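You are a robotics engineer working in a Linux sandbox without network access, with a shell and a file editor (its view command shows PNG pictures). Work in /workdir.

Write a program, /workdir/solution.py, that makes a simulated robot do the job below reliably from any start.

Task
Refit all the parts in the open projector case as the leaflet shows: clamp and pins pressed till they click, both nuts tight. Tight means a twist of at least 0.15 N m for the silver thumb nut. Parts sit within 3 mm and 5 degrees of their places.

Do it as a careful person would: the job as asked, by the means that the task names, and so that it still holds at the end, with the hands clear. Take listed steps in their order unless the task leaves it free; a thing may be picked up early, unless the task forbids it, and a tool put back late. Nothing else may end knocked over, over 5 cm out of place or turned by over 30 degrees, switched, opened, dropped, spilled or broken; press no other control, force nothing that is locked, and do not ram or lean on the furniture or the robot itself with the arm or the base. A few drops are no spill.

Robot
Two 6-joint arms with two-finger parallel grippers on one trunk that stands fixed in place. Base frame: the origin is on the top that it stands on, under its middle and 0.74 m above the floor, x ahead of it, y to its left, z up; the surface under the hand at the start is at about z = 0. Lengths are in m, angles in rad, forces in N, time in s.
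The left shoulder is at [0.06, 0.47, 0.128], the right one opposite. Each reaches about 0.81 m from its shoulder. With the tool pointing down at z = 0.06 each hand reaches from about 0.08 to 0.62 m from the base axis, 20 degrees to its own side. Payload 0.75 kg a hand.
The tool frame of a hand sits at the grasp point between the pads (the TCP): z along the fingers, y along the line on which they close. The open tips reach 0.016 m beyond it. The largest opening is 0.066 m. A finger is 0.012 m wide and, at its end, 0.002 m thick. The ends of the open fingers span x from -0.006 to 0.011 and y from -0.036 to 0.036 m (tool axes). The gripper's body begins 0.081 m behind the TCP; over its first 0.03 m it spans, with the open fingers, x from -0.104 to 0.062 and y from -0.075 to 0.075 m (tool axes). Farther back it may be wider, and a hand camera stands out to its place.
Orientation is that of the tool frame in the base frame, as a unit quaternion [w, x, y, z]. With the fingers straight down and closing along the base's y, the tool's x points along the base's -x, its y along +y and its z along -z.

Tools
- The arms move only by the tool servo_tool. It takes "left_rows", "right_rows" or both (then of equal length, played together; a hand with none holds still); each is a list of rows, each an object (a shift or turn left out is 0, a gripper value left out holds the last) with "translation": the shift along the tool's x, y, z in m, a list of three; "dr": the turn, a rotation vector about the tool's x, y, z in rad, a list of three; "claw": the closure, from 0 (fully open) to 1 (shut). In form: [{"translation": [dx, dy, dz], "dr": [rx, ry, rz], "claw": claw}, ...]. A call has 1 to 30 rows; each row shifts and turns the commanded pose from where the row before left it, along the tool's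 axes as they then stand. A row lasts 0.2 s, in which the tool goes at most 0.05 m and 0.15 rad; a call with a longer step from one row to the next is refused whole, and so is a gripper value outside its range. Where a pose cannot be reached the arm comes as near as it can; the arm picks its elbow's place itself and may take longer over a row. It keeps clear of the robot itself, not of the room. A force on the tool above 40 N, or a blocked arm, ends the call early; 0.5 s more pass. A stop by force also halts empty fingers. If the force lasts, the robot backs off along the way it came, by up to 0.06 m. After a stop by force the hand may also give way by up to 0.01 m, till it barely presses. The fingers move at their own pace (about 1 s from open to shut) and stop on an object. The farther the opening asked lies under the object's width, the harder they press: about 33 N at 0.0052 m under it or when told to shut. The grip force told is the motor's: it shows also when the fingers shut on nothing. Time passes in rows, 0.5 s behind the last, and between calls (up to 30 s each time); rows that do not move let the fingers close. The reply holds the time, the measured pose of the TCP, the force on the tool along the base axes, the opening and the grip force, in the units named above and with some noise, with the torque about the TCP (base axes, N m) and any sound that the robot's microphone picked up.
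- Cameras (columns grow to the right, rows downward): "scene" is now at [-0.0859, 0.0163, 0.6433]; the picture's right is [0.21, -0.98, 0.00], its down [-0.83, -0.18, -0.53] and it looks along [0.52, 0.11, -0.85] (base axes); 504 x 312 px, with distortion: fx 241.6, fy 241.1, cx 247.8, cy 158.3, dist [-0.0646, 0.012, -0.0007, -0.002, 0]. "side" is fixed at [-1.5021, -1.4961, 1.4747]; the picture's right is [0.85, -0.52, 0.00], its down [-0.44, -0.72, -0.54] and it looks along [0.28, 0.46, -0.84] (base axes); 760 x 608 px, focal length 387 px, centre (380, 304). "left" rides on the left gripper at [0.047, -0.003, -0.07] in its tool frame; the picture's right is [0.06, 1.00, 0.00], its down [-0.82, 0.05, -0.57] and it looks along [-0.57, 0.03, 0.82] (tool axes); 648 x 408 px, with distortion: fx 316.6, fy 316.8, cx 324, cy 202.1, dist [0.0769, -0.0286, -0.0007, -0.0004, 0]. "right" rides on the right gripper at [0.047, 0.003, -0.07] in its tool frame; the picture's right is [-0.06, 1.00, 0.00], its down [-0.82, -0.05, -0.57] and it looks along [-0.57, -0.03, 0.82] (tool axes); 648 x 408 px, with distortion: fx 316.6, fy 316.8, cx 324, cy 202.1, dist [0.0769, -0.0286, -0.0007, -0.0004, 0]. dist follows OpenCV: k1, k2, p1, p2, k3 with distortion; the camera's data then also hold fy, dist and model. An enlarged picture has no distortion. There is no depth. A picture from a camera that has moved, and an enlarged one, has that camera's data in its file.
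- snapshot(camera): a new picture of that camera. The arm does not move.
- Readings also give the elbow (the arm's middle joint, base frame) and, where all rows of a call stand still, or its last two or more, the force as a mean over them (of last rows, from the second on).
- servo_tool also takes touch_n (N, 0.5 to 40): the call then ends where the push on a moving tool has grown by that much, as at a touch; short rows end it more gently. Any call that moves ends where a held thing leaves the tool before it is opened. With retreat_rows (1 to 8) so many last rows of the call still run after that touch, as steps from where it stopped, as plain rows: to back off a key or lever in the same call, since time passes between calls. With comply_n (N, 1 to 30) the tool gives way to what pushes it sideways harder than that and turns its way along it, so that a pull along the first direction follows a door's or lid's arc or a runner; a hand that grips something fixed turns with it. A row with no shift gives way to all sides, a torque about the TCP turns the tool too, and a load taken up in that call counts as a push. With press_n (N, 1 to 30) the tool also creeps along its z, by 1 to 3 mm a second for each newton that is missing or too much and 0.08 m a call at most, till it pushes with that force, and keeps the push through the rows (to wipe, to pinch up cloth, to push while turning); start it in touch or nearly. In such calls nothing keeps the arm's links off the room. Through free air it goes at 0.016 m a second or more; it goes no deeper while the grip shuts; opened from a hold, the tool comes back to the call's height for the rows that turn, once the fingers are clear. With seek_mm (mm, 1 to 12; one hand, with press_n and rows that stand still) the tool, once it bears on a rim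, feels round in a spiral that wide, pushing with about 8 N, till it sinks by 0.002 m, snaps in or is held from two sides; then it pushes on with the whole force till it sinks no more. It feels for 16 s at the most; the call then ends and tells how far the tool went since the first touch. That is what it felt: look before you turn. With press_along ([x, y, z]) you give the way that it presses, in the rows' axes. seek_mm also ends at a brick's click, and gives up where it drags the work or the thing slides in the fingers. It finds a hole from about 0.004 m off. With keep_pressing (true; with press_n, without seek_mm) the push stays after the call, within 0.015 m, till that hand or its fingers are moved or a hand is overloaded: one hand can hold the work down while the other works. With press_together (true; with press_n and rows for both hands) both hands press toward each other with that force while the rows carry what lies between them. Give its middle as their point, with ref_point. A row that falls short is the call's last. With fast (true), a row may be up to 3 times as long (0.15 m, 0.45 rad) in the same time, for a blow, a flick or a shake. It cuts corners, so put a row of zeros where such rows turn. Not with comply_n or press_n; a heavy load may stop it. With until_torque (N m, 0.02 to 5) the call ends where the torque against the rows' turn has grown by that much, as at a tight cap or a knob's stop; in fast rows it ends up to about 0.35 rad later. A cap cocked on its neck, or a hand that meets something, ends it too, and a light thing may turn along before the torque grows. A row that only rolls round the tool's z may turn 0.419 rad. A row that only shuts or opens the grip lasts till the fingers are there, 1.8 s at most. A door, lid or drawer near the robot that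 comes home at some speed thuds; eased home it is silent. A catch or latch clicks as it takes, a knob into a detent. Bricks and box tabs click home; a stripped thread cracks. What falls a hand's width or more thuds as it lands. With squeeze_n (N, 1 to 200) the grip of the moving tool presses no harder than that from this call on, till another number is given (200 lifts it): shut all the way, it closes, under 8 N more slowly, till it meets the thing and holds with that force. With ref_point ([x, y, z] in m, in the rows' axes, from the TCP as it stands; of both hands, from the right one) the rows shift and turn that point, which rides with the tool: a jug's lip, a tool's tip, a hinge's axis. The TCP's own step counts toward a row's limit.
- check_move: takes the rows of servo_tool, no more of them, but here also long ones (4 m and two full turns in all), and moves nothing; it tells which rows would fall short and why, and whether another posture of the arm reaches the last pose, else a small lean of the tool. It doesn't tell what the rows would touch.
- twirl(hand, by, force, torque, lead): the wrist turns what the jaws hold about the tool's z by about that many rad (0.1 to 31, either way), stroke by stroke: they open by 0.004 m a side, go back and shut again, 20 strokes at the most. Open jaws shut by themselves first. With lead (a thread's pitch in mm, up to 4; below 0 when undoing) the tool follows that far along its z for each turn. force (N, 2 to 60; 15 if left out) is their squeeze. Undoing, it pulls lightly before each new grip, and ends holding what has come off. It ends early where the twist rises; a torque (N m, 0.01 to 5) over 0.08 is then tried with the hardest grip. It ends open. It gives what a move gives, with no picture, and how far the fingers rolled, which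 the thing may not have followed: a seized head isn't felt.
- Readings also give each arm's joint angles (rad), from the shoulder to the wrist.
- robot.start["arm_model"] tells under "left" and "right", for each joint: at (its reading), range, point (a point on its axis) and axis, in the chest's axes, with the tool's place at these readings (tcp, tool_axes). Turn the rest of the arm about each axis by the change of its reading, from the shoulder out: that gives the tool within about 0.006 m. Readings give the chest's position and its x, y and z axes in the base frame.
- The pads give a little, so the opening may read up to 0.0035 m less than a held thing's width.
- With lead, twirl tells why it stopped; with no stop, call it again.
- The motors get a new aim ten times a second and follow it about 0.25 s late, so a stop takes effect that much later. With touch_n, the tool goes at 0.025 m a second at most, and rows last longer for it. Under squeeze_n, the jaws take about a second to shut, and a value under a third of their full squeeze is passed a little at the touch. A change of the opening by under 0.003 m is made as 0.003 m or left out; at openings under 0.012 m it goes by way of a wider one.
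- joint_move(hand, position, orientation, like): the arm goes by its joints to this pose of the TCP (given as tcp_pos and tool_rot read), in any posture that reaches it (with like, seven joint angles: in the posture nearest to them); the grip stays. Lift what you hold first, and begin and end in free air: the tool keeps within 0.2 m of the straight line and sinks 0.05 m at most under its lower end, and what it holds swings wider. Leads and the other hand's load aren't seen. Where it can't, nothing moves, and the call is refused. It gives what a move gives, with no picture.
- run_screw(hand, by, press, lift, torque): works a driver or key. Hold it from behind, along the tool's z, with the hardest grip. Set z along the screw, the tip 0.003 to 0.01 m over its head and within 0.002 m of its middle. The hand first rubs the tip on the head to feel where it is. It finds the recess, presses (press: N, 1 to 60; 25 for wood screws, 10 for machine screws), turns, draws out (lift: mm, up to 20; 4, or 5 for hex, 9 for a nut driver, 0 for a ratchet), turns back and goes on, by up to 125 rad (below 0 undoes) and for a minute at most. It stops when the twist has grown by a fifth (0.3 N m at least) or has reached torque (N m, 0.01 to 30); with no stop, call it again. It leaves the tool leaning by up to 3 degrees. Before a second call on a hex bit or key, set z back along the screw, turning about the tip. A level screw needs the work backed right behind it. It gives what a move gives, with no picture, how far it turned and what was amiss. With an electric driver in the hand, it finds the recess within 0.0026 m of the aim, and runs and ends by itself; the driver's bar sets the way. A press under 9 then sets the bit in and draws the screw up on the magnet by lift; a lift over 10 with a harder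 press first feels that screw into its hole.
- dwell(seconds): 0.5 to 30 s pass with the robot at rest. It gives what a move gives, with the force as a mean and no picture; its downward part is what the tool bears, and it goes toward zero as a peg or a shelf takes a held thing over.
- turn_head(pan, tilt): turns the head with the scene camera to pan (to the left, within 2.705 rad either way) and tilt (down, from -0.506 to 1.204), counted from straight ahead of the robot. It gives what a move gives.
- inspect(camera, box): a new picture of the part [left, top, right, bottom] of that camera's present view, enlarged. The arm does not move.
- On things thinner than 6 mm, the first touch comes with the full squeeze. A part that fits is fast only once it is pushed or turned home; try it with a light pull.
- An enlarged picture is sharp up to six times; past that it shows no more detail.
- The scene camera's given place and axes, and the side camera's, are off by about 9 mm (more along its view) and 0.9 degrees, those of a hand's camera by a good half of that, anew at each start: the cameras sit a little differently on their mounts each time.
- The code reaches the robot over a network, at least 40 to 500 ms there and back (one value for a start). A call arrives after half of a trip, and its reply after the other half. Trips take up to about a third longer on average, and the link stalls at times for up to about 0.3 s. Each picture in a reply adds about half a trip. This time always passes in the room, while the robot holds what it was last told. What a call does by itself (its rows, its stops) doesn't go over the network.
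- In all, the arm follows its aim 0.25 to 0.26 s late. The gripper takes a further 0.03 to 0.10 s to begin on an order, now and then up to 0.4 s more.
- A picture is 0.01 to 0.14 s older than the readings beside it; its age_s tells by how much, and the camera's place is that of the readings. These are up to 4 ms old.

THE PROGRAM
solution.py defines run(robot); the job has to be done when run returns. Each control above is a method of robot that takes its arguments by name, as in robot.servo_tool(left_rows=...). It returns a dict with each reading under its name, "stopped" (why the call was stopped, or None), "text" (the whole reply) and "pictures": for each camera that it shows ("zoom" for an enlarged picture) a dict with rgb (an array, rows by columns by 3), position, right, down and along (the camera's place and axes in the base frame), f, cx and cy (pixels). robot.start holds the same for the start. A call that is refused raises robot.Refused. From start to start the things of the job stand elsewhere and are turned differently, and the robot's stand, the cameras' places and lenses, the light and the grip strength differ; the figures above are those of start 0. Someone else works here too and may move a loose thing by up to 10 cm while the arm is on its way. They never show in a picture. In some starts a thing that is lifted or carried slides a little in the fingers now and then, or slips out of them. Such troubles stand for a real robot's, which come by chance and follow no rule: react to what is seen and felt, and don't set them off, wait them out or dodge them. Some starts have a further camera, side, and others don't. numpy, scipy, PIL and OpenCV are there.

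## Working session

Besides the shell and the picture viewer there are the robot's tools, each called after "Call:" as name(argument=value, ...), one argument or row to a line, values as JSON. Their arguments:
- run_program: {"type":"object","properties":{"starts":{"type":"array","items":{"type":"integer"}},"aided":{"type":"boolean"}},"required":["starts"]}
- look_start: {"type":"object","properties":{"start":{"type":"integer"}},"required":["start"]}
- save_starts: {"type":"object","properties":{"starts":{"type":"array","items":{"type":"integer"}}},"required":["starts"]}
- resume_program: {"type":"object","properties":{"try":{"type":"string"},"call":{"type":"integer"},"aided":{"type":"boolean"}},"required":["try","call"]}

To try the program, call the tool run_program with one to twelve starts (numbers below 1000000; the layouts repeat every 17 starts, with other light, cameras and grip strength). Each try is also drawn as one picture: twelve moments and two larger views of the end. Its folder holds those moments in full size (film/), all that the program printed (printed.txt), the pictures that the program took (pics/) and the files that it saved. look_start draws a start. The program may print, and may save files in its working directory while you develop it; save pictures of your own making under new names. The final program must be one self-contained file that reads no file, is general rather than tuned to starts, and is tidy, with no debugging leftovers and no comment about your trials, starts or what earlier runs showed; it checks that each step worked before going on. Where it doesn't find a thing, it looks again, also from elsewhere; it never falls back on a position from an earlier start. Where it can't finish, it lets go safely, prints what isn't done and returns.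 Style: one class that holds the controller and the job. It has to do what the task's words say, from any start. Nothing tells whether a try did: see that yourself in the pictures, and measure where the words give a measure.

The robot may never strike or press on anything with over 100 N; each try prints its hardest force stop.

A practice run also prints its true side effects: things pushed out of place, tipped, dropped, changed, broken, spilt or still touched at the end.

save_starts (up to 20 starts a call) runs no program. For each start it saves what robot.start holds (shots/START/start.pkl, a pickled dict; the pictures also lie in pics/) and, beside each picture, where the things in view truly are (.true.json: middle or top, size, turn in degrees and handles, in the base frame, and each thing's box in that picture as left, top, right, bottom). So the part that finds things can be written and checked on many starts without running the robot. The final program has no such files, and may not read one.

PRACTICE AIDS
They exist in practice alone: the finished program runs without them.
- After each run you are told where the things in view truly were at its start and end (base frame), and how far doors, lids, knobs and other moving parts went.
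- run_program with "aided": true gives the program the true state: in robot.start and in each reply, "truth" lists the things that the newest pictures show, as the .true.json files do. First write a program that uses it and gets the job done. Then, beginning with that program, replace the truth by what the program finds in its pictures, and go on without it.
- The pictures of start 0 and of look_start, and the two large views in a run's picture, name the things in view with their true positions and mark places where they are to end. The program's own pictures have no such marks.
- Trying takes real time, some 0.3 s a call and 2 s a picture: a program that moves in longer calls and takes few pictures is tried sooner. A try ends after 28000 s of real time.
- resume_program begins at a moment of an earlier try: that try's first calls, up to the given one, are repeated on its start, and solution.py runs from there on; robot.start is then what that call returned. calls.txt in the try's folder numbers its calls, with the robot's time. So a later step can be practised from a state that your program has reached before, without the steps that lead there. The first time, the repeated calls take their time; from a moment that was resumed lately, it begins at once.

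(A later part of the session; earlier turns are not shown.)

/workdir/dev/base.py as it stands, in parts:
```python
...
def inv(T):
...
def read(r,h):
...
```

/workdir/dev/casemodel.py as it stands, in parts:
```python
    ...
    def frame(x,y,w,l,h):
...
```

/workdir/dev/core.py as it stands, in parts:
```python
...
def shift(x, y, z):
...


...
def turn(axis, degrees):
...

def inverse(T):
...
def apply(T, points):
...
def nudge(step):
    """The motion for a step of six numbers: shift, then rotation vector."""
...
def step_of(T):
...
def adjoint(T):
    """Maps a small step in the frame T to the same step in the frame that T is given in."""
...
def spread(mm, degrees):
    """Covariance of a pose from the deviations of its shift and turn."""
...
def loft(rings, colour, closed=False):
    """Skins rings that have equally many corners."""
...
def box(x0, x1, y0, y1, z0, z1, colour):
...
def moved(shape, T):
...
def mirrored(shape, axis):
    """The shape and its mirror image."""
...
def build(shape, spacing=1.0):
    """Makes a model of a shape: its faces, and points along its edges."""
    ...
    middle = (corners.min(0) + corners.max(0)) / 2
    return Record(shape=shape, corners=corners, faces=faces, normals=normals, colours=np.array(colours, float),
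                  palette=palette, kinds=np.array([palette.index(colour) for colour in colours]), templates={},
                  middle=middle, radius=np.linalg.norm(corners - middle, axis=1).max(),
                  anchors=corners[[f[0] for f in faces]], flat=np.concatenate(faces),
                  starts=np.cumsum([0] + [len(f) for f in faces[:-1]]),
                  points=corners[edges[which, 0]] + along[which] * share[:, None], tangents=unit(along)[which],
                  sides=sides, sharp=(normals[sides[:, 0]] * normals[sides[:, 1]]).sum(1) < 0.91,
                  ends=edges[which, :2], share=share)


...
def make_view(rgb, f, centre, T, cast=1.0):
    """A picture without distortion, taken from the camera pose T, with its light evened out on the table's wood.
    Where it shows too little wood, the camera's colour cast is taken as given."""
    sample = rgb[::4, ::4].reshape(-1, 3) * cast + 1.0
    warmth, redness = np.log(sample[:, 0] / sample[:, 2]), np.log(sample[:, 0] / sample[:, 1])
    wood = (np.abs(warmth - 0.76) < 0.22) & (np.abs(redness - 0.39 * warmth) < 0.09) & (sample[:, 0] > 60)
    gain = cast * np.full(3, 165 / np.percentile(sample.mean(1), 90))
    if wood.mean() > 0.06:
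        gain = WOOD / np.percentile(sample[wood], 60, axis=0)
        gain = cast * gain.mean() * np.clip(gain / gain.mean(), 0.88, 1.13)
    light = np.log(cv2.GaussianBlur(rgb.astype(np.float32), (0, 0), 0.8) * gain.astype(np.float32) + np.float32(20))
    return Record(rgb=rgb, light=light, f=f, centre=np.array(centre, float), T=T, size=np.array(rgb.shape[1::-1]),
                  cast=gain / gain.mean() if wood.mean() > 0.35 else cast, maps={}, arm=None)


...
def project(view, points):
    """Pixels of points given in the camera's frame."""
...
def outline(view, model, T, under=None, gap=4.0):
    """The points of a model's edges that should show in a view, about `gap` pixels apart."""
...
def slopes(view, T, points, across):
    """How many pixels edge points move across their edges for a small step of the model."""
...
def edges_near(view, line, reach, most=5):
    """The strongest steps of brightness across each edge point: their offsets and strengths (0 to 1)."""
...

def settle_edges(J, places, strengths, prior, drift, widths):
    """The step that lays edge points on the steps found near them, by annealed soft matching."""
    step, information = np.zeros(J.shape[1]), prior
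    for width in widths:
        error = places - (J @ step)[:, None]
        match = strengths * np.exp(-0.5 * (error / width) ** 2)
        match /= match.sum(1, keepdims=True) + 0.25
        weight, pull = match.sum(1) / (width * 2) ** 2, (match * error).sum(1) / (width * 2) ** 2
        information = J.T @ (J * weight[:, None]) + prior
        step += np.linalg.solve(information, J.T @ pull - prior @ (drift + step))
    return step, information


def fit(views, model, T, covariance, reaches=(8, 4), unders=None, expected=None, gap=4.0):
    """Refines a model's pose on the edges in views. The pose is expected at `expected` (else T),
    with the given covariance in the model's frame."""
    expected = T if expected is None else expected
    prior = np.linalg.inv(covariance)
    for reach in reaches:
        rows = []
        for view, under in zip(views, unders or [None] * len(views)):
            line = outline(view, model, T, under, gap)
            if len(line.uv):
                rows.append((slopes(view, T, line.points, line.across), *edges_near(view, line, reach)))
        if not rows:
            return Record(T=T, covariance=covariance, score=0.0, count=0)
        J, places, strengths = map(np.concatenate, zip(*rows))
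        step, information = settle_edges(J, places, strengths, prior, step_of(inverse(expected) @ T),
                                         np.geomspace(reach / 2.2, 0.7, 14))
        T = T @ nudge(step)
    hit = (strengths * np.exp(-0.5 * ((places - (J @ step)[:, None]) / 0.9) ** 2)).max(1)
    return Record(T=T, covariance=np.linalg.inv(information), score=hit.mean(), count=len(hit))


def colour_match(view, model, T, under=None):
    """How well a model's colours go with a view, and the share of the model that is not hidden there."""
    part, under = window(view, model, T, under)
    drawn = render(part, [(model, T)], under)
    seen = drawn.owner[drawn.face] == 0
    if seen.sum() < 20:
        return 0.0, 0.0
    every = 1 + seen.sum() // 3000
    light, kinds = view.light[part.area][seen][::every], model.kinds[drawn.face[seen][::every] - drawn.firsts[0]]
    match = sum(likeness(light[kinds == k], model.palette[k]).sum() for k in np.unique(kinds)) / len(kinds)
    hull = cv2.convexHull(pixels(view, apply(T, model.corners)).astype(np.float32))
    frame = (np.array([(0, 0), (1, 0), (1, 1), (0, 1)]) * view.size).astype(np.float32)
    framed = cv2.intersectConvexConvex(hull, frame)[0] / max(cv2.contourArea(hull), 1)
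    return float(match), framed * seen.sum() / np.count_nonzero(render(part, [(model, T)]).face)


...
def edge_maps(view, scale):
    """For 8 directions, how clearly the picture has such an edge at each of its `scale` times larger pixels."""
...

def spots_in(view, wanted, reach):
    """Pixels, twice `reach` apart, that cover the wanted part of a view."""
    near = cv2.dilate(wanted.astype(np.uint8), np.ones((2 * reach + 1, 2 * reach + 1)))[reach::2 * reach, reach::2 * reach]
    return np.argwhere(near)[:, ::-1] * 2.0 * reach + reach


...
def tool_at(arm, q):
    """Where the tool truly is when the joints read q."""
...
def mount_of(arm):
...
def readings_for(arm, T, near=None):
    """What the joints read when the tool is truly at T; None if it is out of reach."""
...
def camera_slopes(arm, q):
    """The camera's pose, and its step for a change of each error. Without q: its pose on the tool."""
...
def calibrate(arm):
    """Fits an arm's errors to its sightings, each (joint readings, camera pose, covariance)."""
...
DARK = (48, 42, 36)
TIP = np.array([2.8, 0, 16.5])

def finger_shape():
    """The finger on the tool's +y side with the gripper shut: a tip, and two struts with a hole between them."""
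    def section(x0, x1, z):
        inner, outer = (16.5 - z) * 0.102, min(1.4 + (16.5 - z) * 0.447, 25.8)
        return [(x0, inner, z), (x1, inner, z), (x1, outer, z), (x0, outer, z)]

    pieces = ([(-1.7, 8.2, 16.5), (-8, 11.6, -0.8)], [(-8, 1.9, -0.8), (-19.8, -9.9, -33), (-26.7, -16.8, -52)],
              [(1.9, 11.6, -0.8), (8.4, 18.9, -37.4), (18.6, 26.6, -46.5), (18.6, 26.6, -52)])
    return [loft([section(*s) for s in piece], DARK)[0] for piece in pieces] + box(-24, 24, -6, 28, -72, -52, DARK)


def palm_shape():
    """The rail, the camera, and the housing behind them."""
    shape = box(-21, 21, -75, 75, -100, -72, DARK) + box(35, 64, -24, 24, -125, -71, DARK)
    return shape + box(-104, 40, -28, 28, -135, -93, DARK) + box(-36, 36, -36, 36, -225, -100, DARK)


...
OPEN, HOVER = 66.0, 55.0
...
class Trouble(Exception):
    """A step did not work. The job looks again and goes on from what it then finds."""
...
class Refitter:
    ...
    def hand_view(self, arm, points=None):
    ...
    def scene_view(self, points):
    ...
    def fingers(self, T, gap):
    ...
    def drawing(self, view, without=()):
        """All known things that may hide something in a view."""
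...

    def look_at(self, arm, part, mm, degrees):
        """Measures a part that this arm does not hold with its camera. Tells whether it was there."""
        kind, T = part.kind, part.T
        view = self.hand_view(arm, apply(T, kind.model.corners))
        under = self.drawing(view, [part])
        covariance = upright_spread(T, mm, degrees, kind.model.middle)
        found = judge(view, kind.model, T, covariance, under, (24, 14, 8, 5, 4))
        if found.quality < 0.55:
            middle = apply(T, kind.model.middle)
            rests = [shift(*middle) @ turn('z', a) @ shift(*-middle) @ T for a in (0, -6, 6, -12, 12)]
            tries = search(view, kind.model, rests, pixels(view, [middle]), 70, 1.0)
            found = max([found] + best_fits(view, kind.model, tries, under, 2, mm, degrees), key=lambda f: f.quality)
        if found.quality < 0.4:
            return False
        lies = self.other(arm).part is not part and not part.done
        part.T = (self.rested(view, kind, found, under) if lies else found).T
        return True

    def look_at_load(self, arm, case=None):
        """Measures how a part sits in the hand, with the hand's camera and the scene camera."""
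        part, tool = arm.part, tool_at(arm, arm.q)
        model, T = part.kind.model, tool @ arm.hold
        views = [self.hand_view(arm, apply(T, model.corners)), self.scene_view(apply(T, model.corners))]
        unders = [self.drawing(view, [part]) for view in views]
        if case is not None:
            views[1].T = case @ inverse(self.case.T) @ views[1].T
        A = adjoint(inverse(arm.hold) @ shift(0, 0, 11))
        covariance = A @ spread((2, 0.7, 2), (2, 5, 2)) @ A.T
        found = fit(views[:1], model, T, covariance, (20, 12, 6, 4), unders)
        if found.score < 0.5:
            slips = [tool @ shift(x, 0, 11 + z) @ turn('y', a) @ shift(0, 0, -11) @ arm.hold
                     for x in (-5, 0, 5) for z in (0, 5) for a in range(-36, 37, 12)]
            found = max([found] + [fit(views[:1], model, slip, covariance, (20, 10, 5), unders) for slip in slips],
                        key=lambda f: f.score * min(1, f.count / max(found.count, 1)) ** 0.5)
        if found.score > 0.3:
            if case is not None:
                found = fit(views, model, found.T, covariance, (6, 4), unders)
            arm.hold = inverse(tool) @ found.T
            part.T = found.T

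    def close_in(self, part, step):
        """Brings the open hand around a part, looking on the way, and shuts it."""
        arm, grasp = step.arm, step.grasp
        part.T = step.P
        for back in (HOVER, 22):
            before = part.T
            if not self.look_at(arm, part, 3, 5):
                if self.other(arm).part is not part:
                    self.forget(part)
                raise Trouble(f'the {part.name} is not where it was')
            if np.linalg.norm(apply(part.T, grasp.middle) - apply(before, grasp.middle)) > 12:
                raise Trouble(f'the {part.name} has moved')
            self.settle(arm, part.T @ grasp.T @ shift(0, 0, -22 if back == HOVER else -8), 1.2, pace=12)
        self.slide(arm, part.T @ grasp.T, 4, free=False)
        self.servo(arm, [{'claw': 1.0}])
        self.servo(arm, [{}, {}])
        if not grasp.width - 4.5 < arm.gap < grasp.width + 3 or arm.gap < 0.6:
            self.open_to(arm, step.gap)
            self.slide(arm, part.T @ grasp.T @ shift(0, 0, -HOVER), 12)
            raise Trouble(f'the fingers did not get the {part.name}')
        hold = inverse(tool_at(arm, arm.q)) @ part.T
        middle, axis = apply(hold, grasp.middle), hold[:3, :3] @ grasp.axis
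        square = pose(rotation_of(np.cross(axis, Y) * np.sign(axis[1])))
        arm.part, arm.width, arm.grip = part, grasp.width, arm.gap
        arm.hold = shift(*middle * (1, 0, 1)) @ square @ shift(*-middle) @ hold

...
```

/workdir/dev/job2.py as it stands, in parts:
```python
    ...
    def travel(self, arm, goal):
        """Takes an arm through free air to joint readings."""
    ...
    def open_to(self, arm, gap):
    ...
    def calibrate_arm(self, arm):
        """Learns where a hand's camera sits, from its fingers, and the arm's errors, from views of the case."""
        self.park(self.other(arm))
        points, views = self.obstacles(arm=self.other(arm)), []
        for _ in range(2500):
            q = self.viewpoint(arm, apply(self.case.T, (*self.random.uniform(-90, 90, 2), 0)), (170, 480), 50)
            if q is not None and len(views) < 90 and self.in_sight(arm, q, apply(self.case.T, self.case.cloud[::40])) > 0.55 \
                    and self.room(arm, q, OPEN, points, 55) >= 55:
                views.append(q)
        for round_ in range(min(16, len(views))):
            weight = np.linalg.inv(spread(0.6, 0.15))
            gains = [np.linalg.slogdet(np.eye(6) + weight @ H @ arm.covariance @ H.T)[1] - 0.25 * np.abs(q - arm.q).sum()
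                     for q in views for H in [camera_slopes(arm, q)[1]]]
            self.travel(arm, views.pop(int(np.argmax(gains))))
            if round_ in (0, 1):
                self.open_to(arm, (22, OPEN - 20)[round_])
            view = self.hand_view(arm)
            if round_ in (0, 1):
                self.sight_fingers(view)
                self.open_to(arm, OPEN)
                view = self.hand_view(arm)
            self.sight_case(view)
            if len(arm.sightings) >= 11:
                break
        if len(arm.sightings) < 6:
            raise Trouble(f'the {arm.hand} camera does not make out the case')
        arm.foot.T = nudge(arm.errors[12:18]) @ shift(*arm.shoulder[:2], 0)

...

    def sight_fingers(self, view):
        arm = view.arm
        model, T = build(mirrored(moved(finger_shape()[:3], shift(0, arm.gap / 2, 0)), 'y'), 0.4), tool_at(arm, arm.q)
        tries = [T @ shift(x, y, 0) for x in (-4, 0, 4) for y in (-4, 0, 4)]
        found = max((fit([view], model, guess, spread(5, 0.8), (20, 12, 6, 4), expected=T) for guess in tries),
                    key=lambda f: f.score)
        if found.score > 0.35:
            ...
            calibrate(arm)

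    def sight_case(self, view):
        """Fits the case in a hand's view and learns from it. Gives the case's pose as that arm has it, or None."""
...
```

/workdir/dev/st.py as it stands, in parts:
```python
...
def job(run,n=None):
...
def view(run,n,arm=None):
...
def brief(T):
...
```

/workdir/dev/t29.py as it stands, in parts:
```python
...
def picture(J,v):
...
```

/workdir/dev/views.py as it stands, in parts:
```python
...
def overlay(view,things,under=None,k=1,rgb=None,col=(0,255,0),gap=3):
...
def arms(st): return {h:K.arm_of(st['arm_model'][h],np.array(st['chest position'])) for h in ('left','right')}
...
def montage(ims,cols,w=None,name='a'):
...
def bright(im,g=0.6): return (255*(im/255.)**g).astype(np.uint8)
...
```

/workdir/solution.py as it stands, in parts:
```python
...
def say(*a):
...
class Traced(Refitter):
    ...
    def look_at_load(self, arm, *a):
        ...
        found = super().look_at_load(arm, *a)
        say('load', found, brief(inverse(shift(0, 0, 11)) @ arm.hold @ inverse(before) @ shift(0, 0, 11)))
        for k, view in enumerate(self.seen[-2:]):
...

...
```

View /workdir/v/a.png

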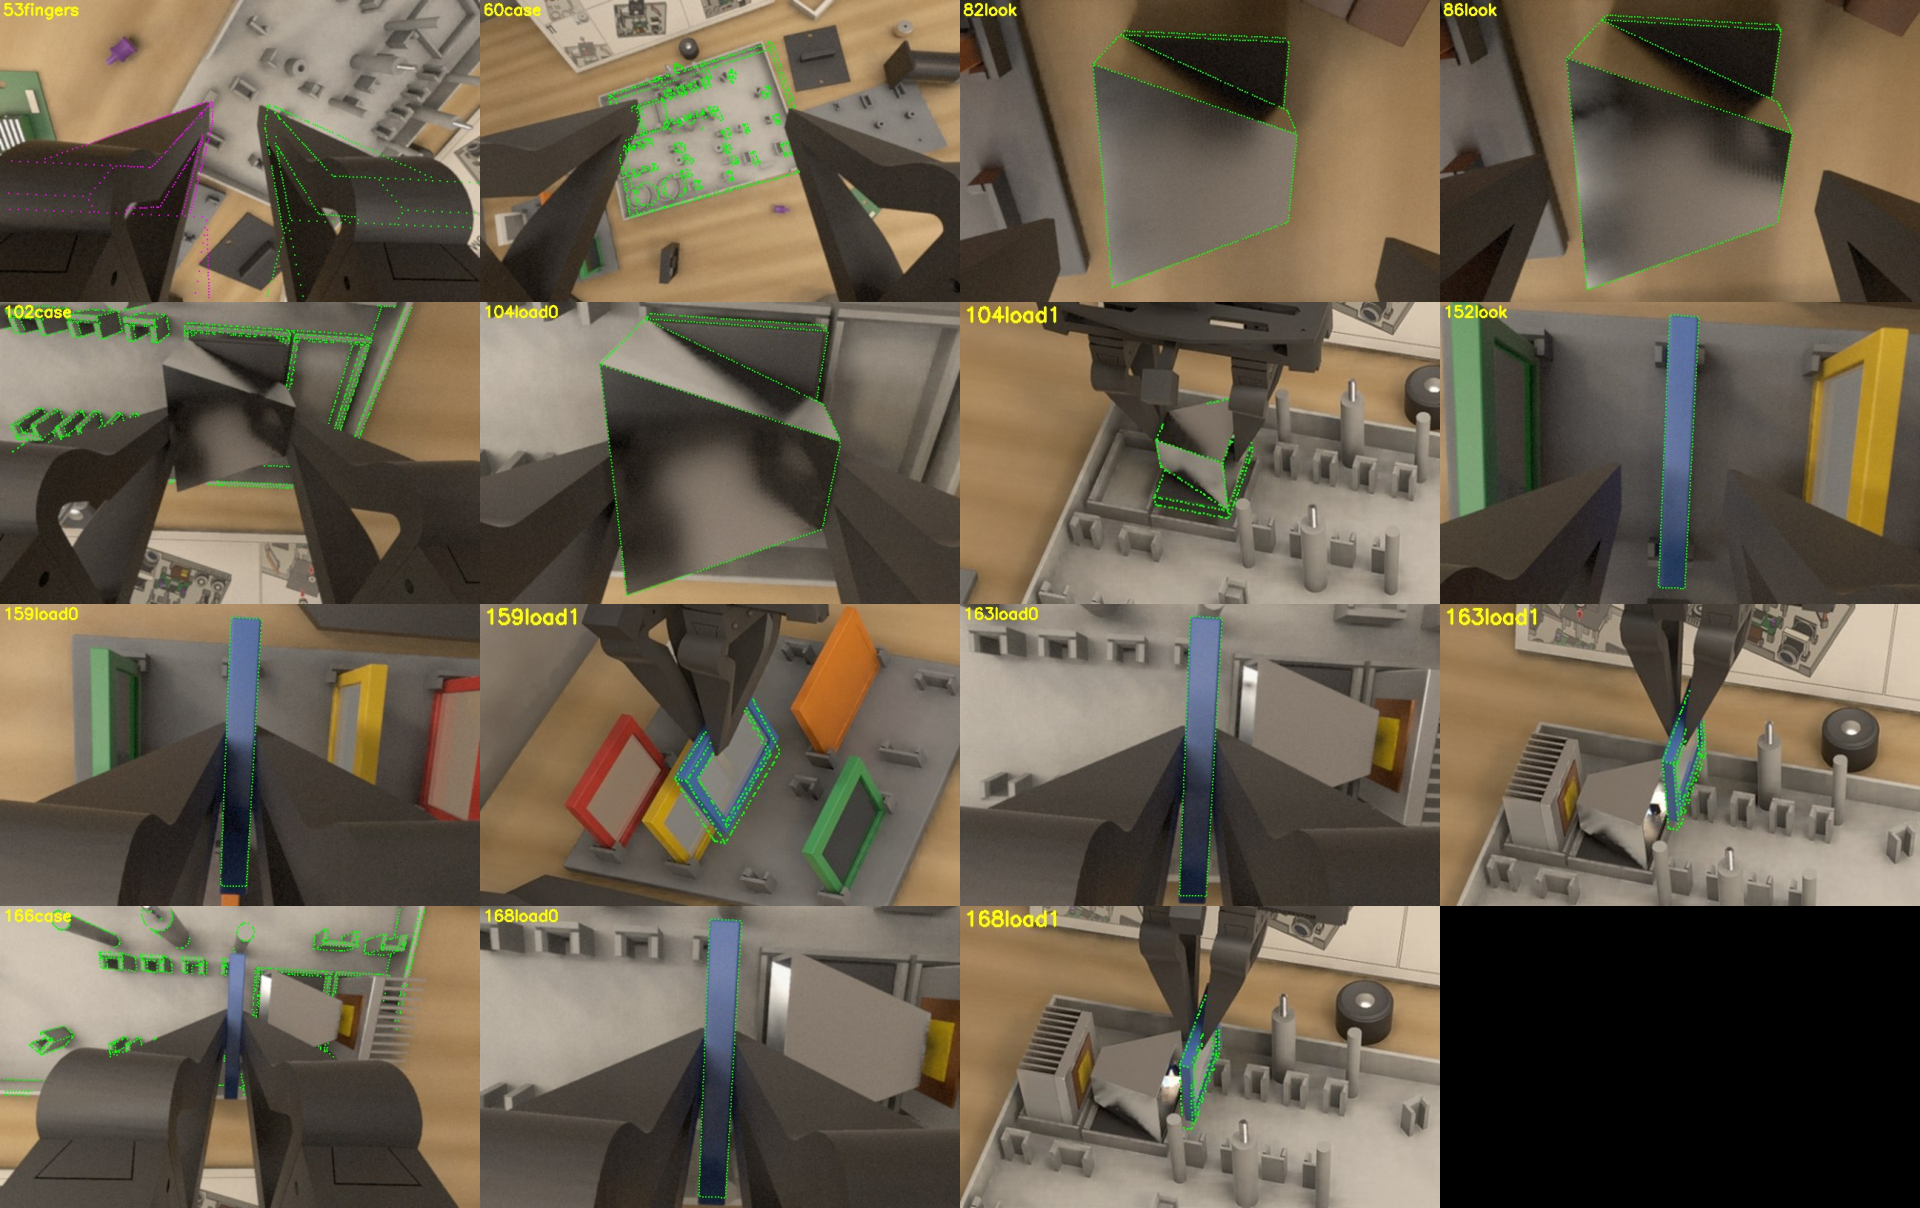

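```bash
cd /workdir/dev; export OMP_NUM_THREADS=1; python - <<'EOF'
from st import *
from views import overlay,montage,bright
J=job('013',79); ims=[]
for n,k,gap in ((25,1,22),(30,1,46),(53,0,22),(58,0,46)):
    a=J.arms[k]; v=view('013',n,a); v.T=a.mount
    model=build(mirrored(moved(finger_shape()[:3], shift(0, gap / 2, 0)), 'y'), 0.4)
    fs=[fit([v],model,shift(x,y,z),spread(5,.8),(20,12,6,4),expected=np.eye(4)) for x in (-4,0,4) for y in (-4,0,4) for z in (-4,4)]
    fs.sort(key=lambda f:-f.score); print(n,[(round(f.score,2),f.count) for f in fs[:4]],brief(inverse(a.mount)@inverse(fs[0].T)@a.mount),np.sqrt(np.diag(fs[0].covariance))[:3])
    ims.append(overlay(v,[(model,fs[0].T)],rgb=bright(v.rgb,.5)))
montage(ims,2,960)
EOF
awk '$1>=50 && $1<=58' ../runs/013_start0/trace.txt | grep servo | cut -c1-120
```

```text
25 [(np.float64(0.48), 943), (np.float64(0.48), 953), (np.float64(0.42), 978), (np.float64(0.42), 987)] [-1.6615 -3.6454  3.697 ] [-0.0835  0.1719  0.4513] [0.035  0.025  0.0483]
30 [(np.float64(0.6), 810), (np.float64(0.6), 805), (np.float64(0.6), 801), (np.float64(0.6), 800)] [-1.3525 -3.8221  2.9756] [-0.2435 -0.012   0.6637] [0.0328 0.0285 0.0699]
53 [(np.float64(0.38), 1010), (np.float64(0.33), 987), (np.float64(0.32), 998), (np.float64(0.29), 998)] [ 4.2872 -2.1719  3.9525] [-0.4372 -0.7826  1.4655] [0.0388 0.0242 0.0366]
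58 [(np.float64(0.34), 873), (np.float64(0.31), 913), (np.float64(0.29), 893), (np.float64(0.29), 843)] [-1.0598 -1.1536 -4.5957] [-1.0946  0.9034 -0.5484] [0.0447 0.032  0.0501]
50 109   . servo r 3 [ 322.  -424.   301.5] F [-0.1 -0.3 -2.2] gap 66.0 g 0.1
51 116   . servo l 18 [261.4  33.3 139. ] F [-2.7  5.7 -1.1] gap 66.0 g 0.0
52 117   . servo l 1 [261.7  33.2 138.6] F [-2.6  7.4 -1.5] gap 21.6 g 0.0
54 119   . servo l 1 [260.8  32.5 138.6] F [-3.1  9.7 -1.4] gap 65.8 g 0.1
56 126   . servo l 25 [261.2  66.3 336.9] F [ 1.6 -7.8  3.1] gap 65.8 g 0.0
57 127   . servo l 1 [261.1  66.7 337.4] F [ 1.7 -6.8  3.2] gap 45.8 g 0.1
```

View /workdir/v/a.png

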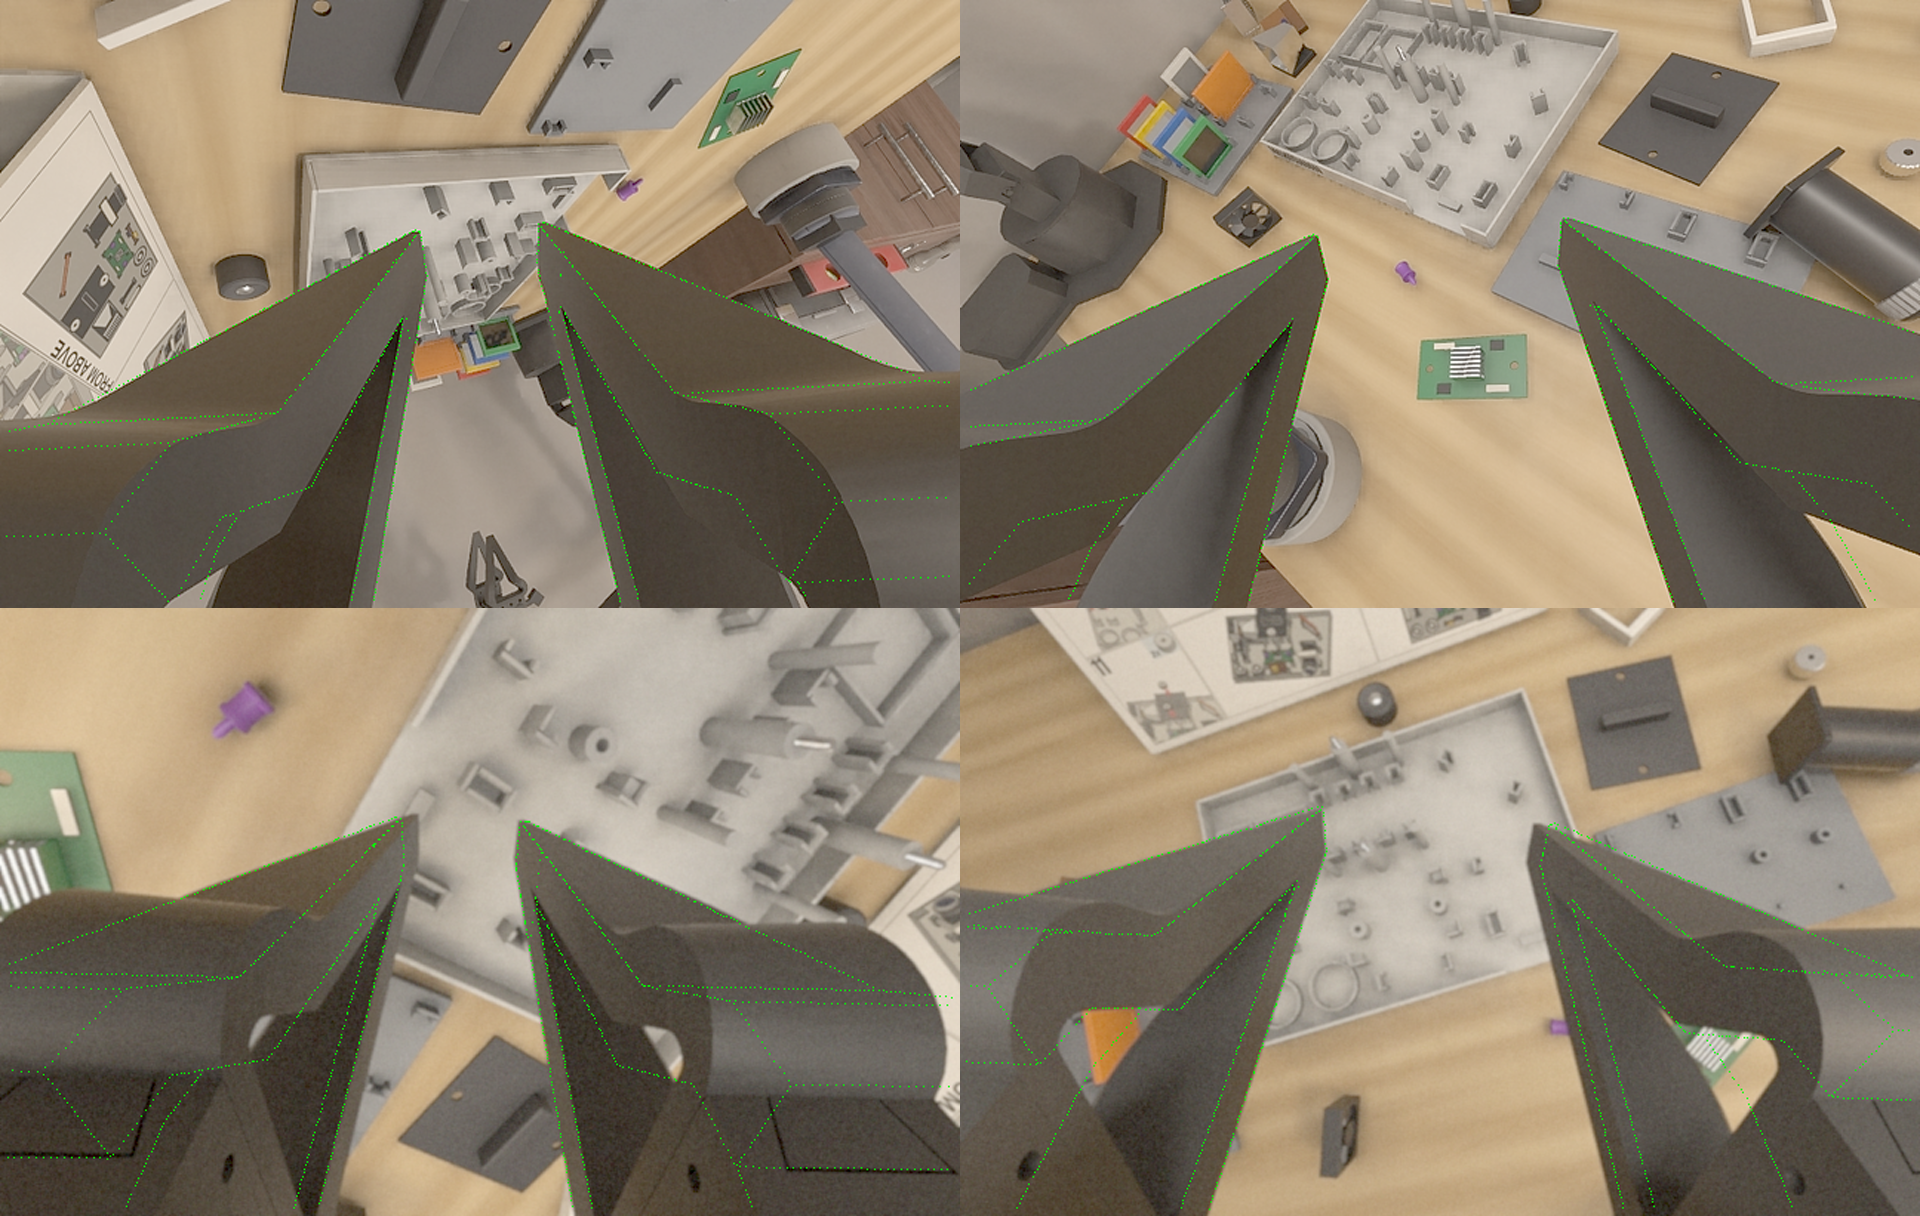

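```bash
cd /workdir/dev; export OMP_NUM_THREADS=1; python - <<'EOF'
s=open('vision.py').read()
a=s.index('def settle_edges'); b=s.index('def colour_match')
s=s[:a]+'''def settle_edges(J, places, strengths, noise, prior, drift, widths):
    """The step that lays edge points on the steps found near them, by annealed soft matching."""
    step, information = np.zeros(J.shape[1]), prior
    for width in widths:
        error = places - (J @ step)[:, None]
        match = strengths * np.exp(-0.5 * (error / width) ** 2)
        match /= (match.sum(1, keepdims=True) + 0.25) * (4 * width ** 2 + noise[:, None])
        information = J.T @ (J * match.sum(1, keepdims=True)) + prior
        step += np.linalg.solve(information, J.T @ (match * error).sum(1) - prior @ (drift + step))
    return step, information


def fit(views, model, T, covariance, reaches=(8, 4), unders=None, expected=None, gap=4.0, rough=0.0):
    """Refines a model's pose on the edges in views. The pose is expected at `expected` (else T), with the given
    covariance in the model's frame. Each edge of the model may be off by `rough` mm, and each view by its doubt."""
    expected, offsets = T if expected is None else expected, np.zeros(2 * len(views))
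    prior = np.diag(np.r_[np.zeros(6), np.repeat([view.doubt for view in views], 2) ** -2.0])
    prior[:6, :6] = np.linalg.inv(covariance)
    for reach in reaches:
        rows = []
        for k, (view, under) in enumerate(zip(views, unders or [None] * len(views))):
            line = outline(view, model, T, under, gap)
            if len(line.uv):
                scale = view.f / apply(inverse(view.T) @ T, line.points)[:, 2]
                aside = np.kron(np.eye(len(views))[k], line.across * scale[:, None])
                line.uv = line.uv + scale[:, None] * offsets[2 * k:2 * k + 2]
                edge = model.edge_of[line.index]
                rows.append((np.c_[slopes(view, T, line.points, line.across), aside], *edges_near(view, line, reach),
                             np.maximum(np.bincount(edge)[edge] / 2, 3) * (rough * scale) ** 2))
        if not rows:
            return Record(T=T, covariance=covariance, score=0.0, scores=[0.0], count=0)
        J, places, strengths, noise = map(np.concatenate, zip(*rows))
        step, information = settle_edges(J, places, strengths, noise, prior,
                                         np.r_[step_of(inverse(expected) @ T), offsets], np.geomspace(reach / 2.2, 0.7, 14))
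        T, offsets = T @ nudge(step[:6]), offsets + step[6:]
    slack = 0.9 + 0.15 * np.sqrt(noise)[:, None] * bool(rough)
    hit = (strengths * np.exp(-0.5 * ((places - (J @ step)[:, None]) / slack) ** 2)).max(1)
    return Record(T=T, covariance=np.linalg.inv(information)[:6, :6], score=hit.mean(), count=len(hit))


'''+s[b:]
s=s.replace("maps={}, arm=None)","maps={}, arm=None, doubt=0.001)").replace("score=0.0, scores=[0.0], count=0","score=0.0, count=0")
s=s.replace("""def spots_in(view""","""def search_eye(views, models, steps):
    \"\"\"Of many small steps of a camera, the ones that lay each model best on the edges in its view.\"\"\"
    score = 0
    for view, model in zip(views, models):
        line, maps = outline(view, model, np.eye(4), gap=8), np.array(edge_maps(view, 4))
        layers = np.round(np.arctan2(line.across[:, 1], line.across[:, 0]) * 8 / np.pi).astype(int) % 8
        uv = np.round(project(view, apply(inverse(view.T), line.points) - steps[:, None]) / 4).astype(int)
        u, v = np.moveaxis(np.clip(uv, 0, np.array(maps.shape[:0:-1]) - 1), -1, 0)
        score = score + maps[layers, v, u].mean(1)
    return steps[np.argsort(-score)]


def spots_in(view""")
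open('vision.py','w').write(s)
s=open('geom.py').read()
s=s.replace("ends=edges[which, :2], share=share)","edge_of=which)")
open('geom.py','w').write(s)
s=open('job2.py').read()
a=s.index('    def sight_fingers'); b=s.index('    def sight_case')
s=s[:a]+'''    def sight_fingers(self, arm):
        """Learns where a hand's camera sits from two views of its fingers. Tells whether they were made out."""
        views, models = [], []
        for gap in (20, 50):
            self.open_to(arm, gap)
            views.append(self.snap(arm.hand, arm.mount))
            models.append(build(mirrored(moved(finger_shape(-30)[:3], shift(0, arm.gap / 2, 0)), 'y'), 0.4))
        self.open_to(arm, OPEN)
        steps = np.array(list(itertools.product(*[np.arange(-14, 14.1, 1.4)] * 2, range(-27, 28, 3))))
        starts = [arm.mount @ shift(*-step) @ inverse(arm.mount) for step in search_eye(views, models, steps)[:8]]
        fits = max(([fit([view], model, T, spread(10, 0.7), (10, 6, 4, 3), expected=np.eye(4), rough=0.1)
                     for view, model in zip(views, models)] for T in starts), key=lambda pair: sum(f.score for f in pair))
        if min(found.score for found in fits) < 0.42:
            return False
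        for found in fits:
            A = adjoint(inverse(arm.mount) @ found.T)
            arm.sightings.append((None, inverse(found.T) @ arm.mount, A @ (found.covariance + spread(0.2, 0.3)) @ A.T))
        calibrate(arm)
        return True

'''+s[b:]
a=s.index("        for round_ in range(min(16"); b=s.index("        arm.foot.T = nudge")
s=s[:a]+'''        mounted = False
        while views and not (mounted and len(arm.sightings) >= 11):
            weight = np.linalg.inv(spread(0.6, 0.15))
            gains = [np.linalg.slogdet(np.eye(6) + weight @ H @ arm.covariance @ H.T)[1] - 0.25 * np.abs(q - arm.q).sum()
                     for q in views for H in [camera_slopes(arm, q)[1]]]
            self.travel(arm, views.pop(int(np.argmax(gains))))
            mounted = mounted or self.sight_fingers(arm)
            self.sight_case(self.hand_view(arm))
        if not mounted or len(arm.sightings) < 6:
            raise Trouble(f'the {arm.hand} camera does not make out the case')
'''+s[b:]
s=s.replace("len(views) < 90","len(views) < 60")
open('job2.py','w').write(s)
s=open('scenery.py').read()
a=s.index('def finger_shape'); b=s.index('def palm_shape')
s=s[:a]+'''def finger_shape(back=-52):
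    """The finger on the tool's +y side with the gripper shut, as far back as asked: a tip, two struts with a hole
    between them, and a carriage."""
    def section(x0, x1, z):
        inner, outer = (16.5 - z) * 0.102, min(1.4 + (16.5 - z) * 0.447, 25.8)
        return [(x0, inner, z), (x1, inner, z), (x1, outer, z), (x0, outer, z)]

    pieces = ([(-1.7, 8.2, 16.5), (-8, 11.6, -0.8)],
              [(-8, 1.9, -0.8), (-18.7, -8.8, -30), (-26.7, -16.8, -52)],
              [(1.9, 11.6, -0.8), (7.1, 17.4, -30), (8.4, 18.9, -37.4), (18.6, 26.6, -46.5), (18.6, 26.6, -52)])
    shape = [loft([section(*s) for s in piece if s[2] >= back], DARK)[0] for piece in pieces]
    return shape + box(-24, 24, -6, 28, -72, -52, DARK)


'''+s[b:]
open('scenery.py','w').write(s)
s=open('trace.txt').read()
a=s.index('    def sight_fingers'); b=s.index('    def look_at(')
s=s[:a]+'''    def sight_fingers(self, arm):
        ok = super().sight_fingers(arm)
        say('fingers', arm.hand[0], ok, arm.errors[6:9], np.degrees(arm.errors[9:12]))
        view = self.seen[-1]
        view.T = mount_of(arm)
        picture(view, [(m, T, None) for m, T in self.fingers(np.eye(4), 50)], f'{P.n}fingers')
        return ok

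'''+s[b:]
open('trace.txt','w').write(s)
EOF
python make.py; python - <<'EOF'
from st import *
import core,time
from views import overlay,montage,bright
J=job('013',79); ims=[]
f0=core.fit
def f1(*a,**k):
    r=f0(*a,**k); R.append(r); return r
core.fit=f1
for k,ns,gaps in ((1,(25,30),(21.6,45.8,66)),(0,(53,58),(21.6,45.8,66))):
    a=J.arms[k]; a.errors=a.errors*0; a.sightings=[]; vs=[view('013',n,a) for n in ns]; it=iter(vs); g=iter(gaps); R=[]
    def snap(c,T): v=next(it); v.T=T; return v
    J.snap=snap; J.open_to=lambda a,x: setattr(a,'gap',next(g))
    t=time.time(); print(J.sight_fingers(a),time.time()-t,[round(float(r.score),2) for r in R],[brief(inverse(a.mount)@s[1]) for s in a.sightings])
    v=vs[1]; v.T=mount_of(a); ims.append(overlay(v,J.fingers(np.eye(4),45.8),rgb=bright(v.rgb,.5)))
montage(ims,2,800)
EOF
```

```text
2010 lines
True 1.203331708908081 [0.42, 0.52, 0.5, 0.52, 0.38, 0.52, 0.48, 0.52, 0.39, 0.52, 0.31, 0.38, 0.47, 0.38, 0.34, 0.5] ['[-1.5691 -4.1089  6.3744] [-0.0563  0.1026  0.4659]', '[-1.1618 -3.5874  3.3352] [-0.0244 -0.149   0.6702]']
True 0.985908031463623 [0.49, 0.34, 0.43, 0.38, 0.55, 0.5, 0.48, 0.35, 0.4, 0.4, 0.54, 0.5, 0.5, 0.49, 0.52, 0.5] ['[ 0.7922  1.7754 -8.6388] [0.3873 0.7125 0.1928]', '[  1.0996   2.131  -10.5537] [0.2923 0.5675 0.208 ]']
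```

View /workdir/v/a.png

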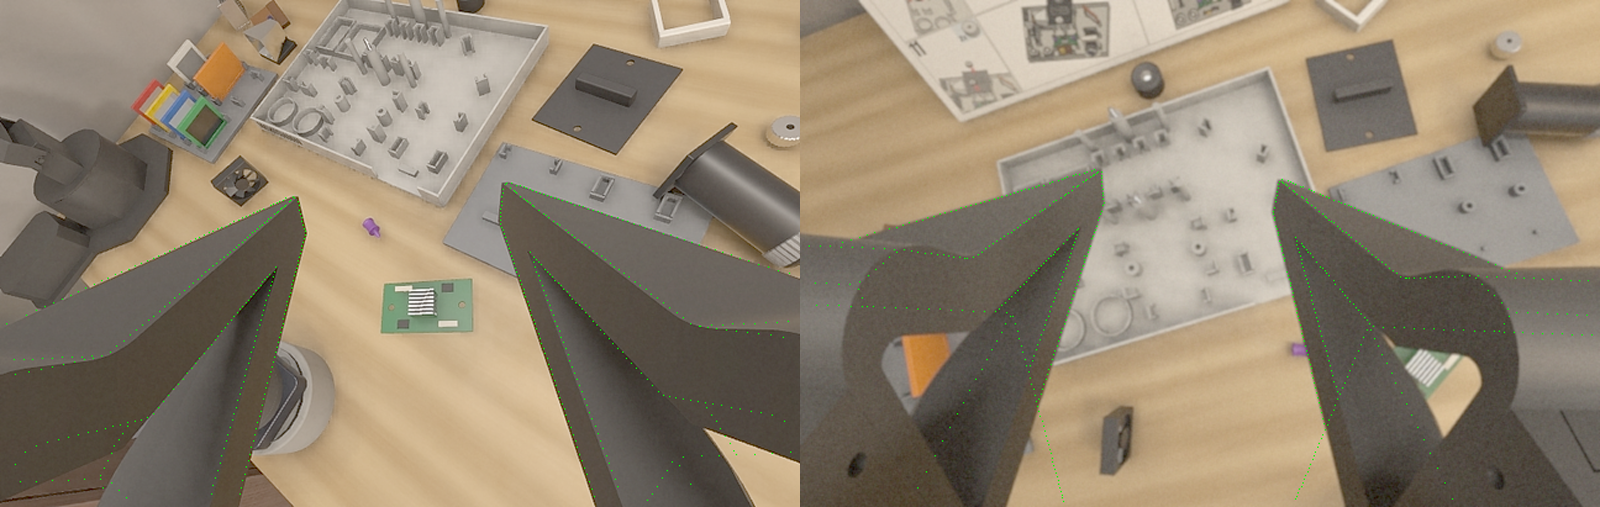

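```bash
cd /workdir/dev; export OMP_NUM_THREADS=1; python - <<'EOF'
from st import *
from views import load,named
J=job('013',79)
for k,ns,st in ((1,(25,30),(-1.2,-3.6,3)),(0,(53,58),(1,2,-10.5))):
  a=J.arms[k]
  for d in (0,.6,1.2,1.8):
    out=[]
    for n,g in zip(ns,(21.6,45.8)):
        v=view('013',n,a); v.T=a.mount
        m=build(mirrored(moved(finger_shape(-30)[:3], shift(0, (g+d)/ 2, 0)), 'y'), 0.4)
        f=fit([v],m,a.mount@shift(*-np.array(st))@inverse(a.mount),spread(10,.7),(10,6,4,3,3),expected=np.eye(4),rough=.1)
        out.append('%.2f %s'%(f.score,np.round(step_of(inverse(a.mount)@inverse(f.T)@a.mount)[:3],1)))
    print(k,d,out)
EOF
grep -n "servo r 1 " ../runs/013_start0/trace.txt | head -4 | cut -c1-120
```

```text
1 0 ['0.47 [-1.5 -3.7  5.4]', '0.52 [-1.3 -3.6  3.2]']
1 0.6 ['0.51 [-1.5 -3.6  3.6]', '0.53 [-1.3 -3.3  1.8]']
1 1.2 ['0.51 [-1.5 -3.1  0.7]', '0.53 [-1.3 -3.2  0.7]']
1 1.8 ['0.49 [-1.4 -2.8 -1.5]', '0.52 [-1.3 -3.1 -0.5]']
0 0 ['0.53 [  1.1   2.5 -10.7]', '0.50 [  1.1   2.2 -10.7]']
0 0.6 ['0.54 [  1.1   2.7 -12.8]', '0.51 [  0.9   2.5 -12.1]']
0 1.2 ['0.51 [  1.1   3.  -15. ]', '0.51 [  0.9   2.8 -14.1]']
0 1.8 ['0.38 [  0.6   1.5 -11.2]', '0.47 [  1.    2.9 -14.4]']
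7:24 51   . servo r 1 [ 488.3 -201.4  168.6] F [-4.6 -2.3 -0.5] gap 22.3 g 0.0
9:26 53   . servo r 1 [ 488.3 -201.3  167.1] F [4.9 1.6 1.7] gap 66.0 g 0.0
12:29 61   . servo r 1 [ 121.2 -178.3  301.1] F [-1.8  2.2  1.8] gap 46.1 g 0.1
14:31 63   . servo r 1 [ 121.7 -178.4  301.1] F [-0.4  2.7  0.5] gap 66.0 g 0.1
```

```bash
cd /workdir/dev; export OMP_NUM_THREADS=1; python - <<'EOF'
s=open('job2.py').read()
s=s.replace("for gap in (20, 50):","for gap in (36, 60):").replace("(found.covariance + spread(0.2, 0.3)) @ A.T))","found.covariance @ A.T + spread((0.2, 0.2, 0.7), 0.3)))")
s=s.replace("arm.sightings.append((None, inverse(found.T) @ arm.mount, A @ found","arm.sightings.append((None, inverse(found.T) @ arm.mount,\n                                  A @ found")
open('job2.py','w').write(s)
s=open('job4.py').read()
a=s.index('    def look_at_load'); b=s.index('    def close_in')
s=s[:a]+'''    def look_at_load(self, arm, case=None):
        """Measures how a part sits in the hand, with the hand's camera and the scene camera. It is taken to have
        kept nearly still unless the pictures clearly say otherwise. Tells how well it was seen."""
        part, tool = arm.part, tool_at(arm, arm.q)
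        model, T = part.kind.model, tool @ arm.hold
        views = [self.hand_view(arm, apply(T, model.corners)), self.scene_view(apply(T, model.corners))]
        views[1].doubt = 1.5
        if case is not None:
            views[1].T, views[1].doubt = case @ inverse(self.case.T) @ views[1].T, 0.6
        unders = [self.drawing(view, [part]) for view in views]

        def refined(start, mm, degrees, reaches):
            A = adjoint(inverse(start) @ tool @ shift(*TIP))
            return fit(views, model, start, A @ spread(mm, degrees) @ A.T, reaches, unders, rough=0.25)

        firm = refined(T, (0.6, 0.4, 0.6), (1, 1, 0.7), (12, 6, 4))
        loose = refined(T, (4, 0.5, 4), (2, 10, 1.5), (24, 14, 8, 5, 4))
        if max(firm.score, loose.score) < 0.55:
            slips = [shift(0, 0, -drop) @ tool @ shift(*TIP) @ turn('y', a) @ shift(*-TIP) @ arm.hold
                     for drop in (0, 4) for a in range(-48, 49, 12)]
            loose = max([loose] + [refined(slip, (4, 0.5, 4), (2, 10, 1.5), (24, 12, 6, 4)) for slip in slips],
                        key=lambda f: f.score * min(1, f.count / max(firm.count, 1)) ** 0.5)
        found = loose if loose.score > firm.score + 0.04 else firm
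        arm.hold, part.T = inverse(tool) @ found.T, found.T
        return found.score

'''+s[b:]
open('job4.py','w').write(s)
s=open('trace.txt').read()
s=s.replace("say('load', found, brief(inverse(shift(0, 0, 11)) @ arm.hold @ inverse(before) @ shift(0, 0, 11)))","say('load %.2f' % found, brief(inverse(shift(*TIP)) @ arm.hold @ inverse(before) @ shift(*TIP)))").replace("np.eye(4), 50)","np.eye(4), 60)")
open('trace.txt','w').write(s)
EOF
python make.py; cat > t33.py <<'EOF'
from st import *
import core,time
from views import overlay,montage,bright
np.set_printoptions(precision=1,suppress=True)
J=job('013',159); a=J.arms[0]; ims=[]; f0=core.fit
def f1(*x,**k):
    r=f0(*x,**k); R.append(r); return r
core.fit=f1
h0=a.hold=inverse(shift(0,0,11)@nudge(np.r_[-.7,0,3,np.radians([.3,4.9,0])])@shift(0,0,-11))@a.hold
for n in (159,163,168,175,184,193):
    v0,v1=view('013',n-1,a),view('013',n); a.q=readings_for(a,v0.T@inverse(mount_of(a))); R=[]
    J.hand_view=lambda *x: v0; J.scene_view=lambda *x: v1; t=time.time()
    s=J.look_at_load(a,None if n==159 else J.case.T); tool=tool_at(a,a.q)
    print(n,'%.2f %.1fs'%(s,time.time()-t),[('%.2f'%r.score,brief(shift(*-TIP)@inverse(tool)@r.T@inverse(h0)@shift(*TIP))) for r in R[:2]],len(R))
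    for v in v0,v1: ims.append(overlay(v,[(a.part.kind.model,a.part.T)],J.drawing(v,[a.part]),rgb=bright(v.rgb,.7)))
montage(ims[:2]+ims[6:],4,480)
EOF
python t33.py
```

```text
2015 lines
159 0.69 0.1s [('0.69', '[-0.3 -0.  -0. ] [-0.2 -0.2  0.2]'), ('0.69', '[-0.3 -0.1  0.1] [-0.3 -0.5  0.3]')] 2
163 0.69 0.1s [('0.69', '[-0.2  0.  -0.3] [-0.3 -0.7  0.2]'), ('0.64', '[-0.1  0.3 -0.8] [-1.3 -1.1 -1.4]')] 2
168 0.67 0.1s [('0.67', '[-0.2  0.  -0.3] [-0.3 -0.8  0.3]'), ('0.67', '[-0.2  0.  -0.4] [-0.3 -1.   0.4]')] 2
175 0.71 0.1s [('0.66', '[ 0.2  0.1 -0.2] [-0.1 -1.5 -0.7]'), ('0.71', '[ 0.1  0.  -1.3] [ -0.2 -10.4  -0.1]')] 2
184 0.73 0.1s [('0.68', '[ 0.1  0.1 -1.1] [ -0.  -10.9  -0.5]'), ('0.73', '[ 0.4  0.1 -2.3] [ -0.2 -15.6   0.1]')] 2
193 0.72 0.1s [('0.62', '[ 0.   0.1 -2.4] [  0.1 -16.3  -0.3]'), ('0.72', '[ 1.4  0.1 -2.4] [ -0.1 -29.4   0.2]')] 2
```

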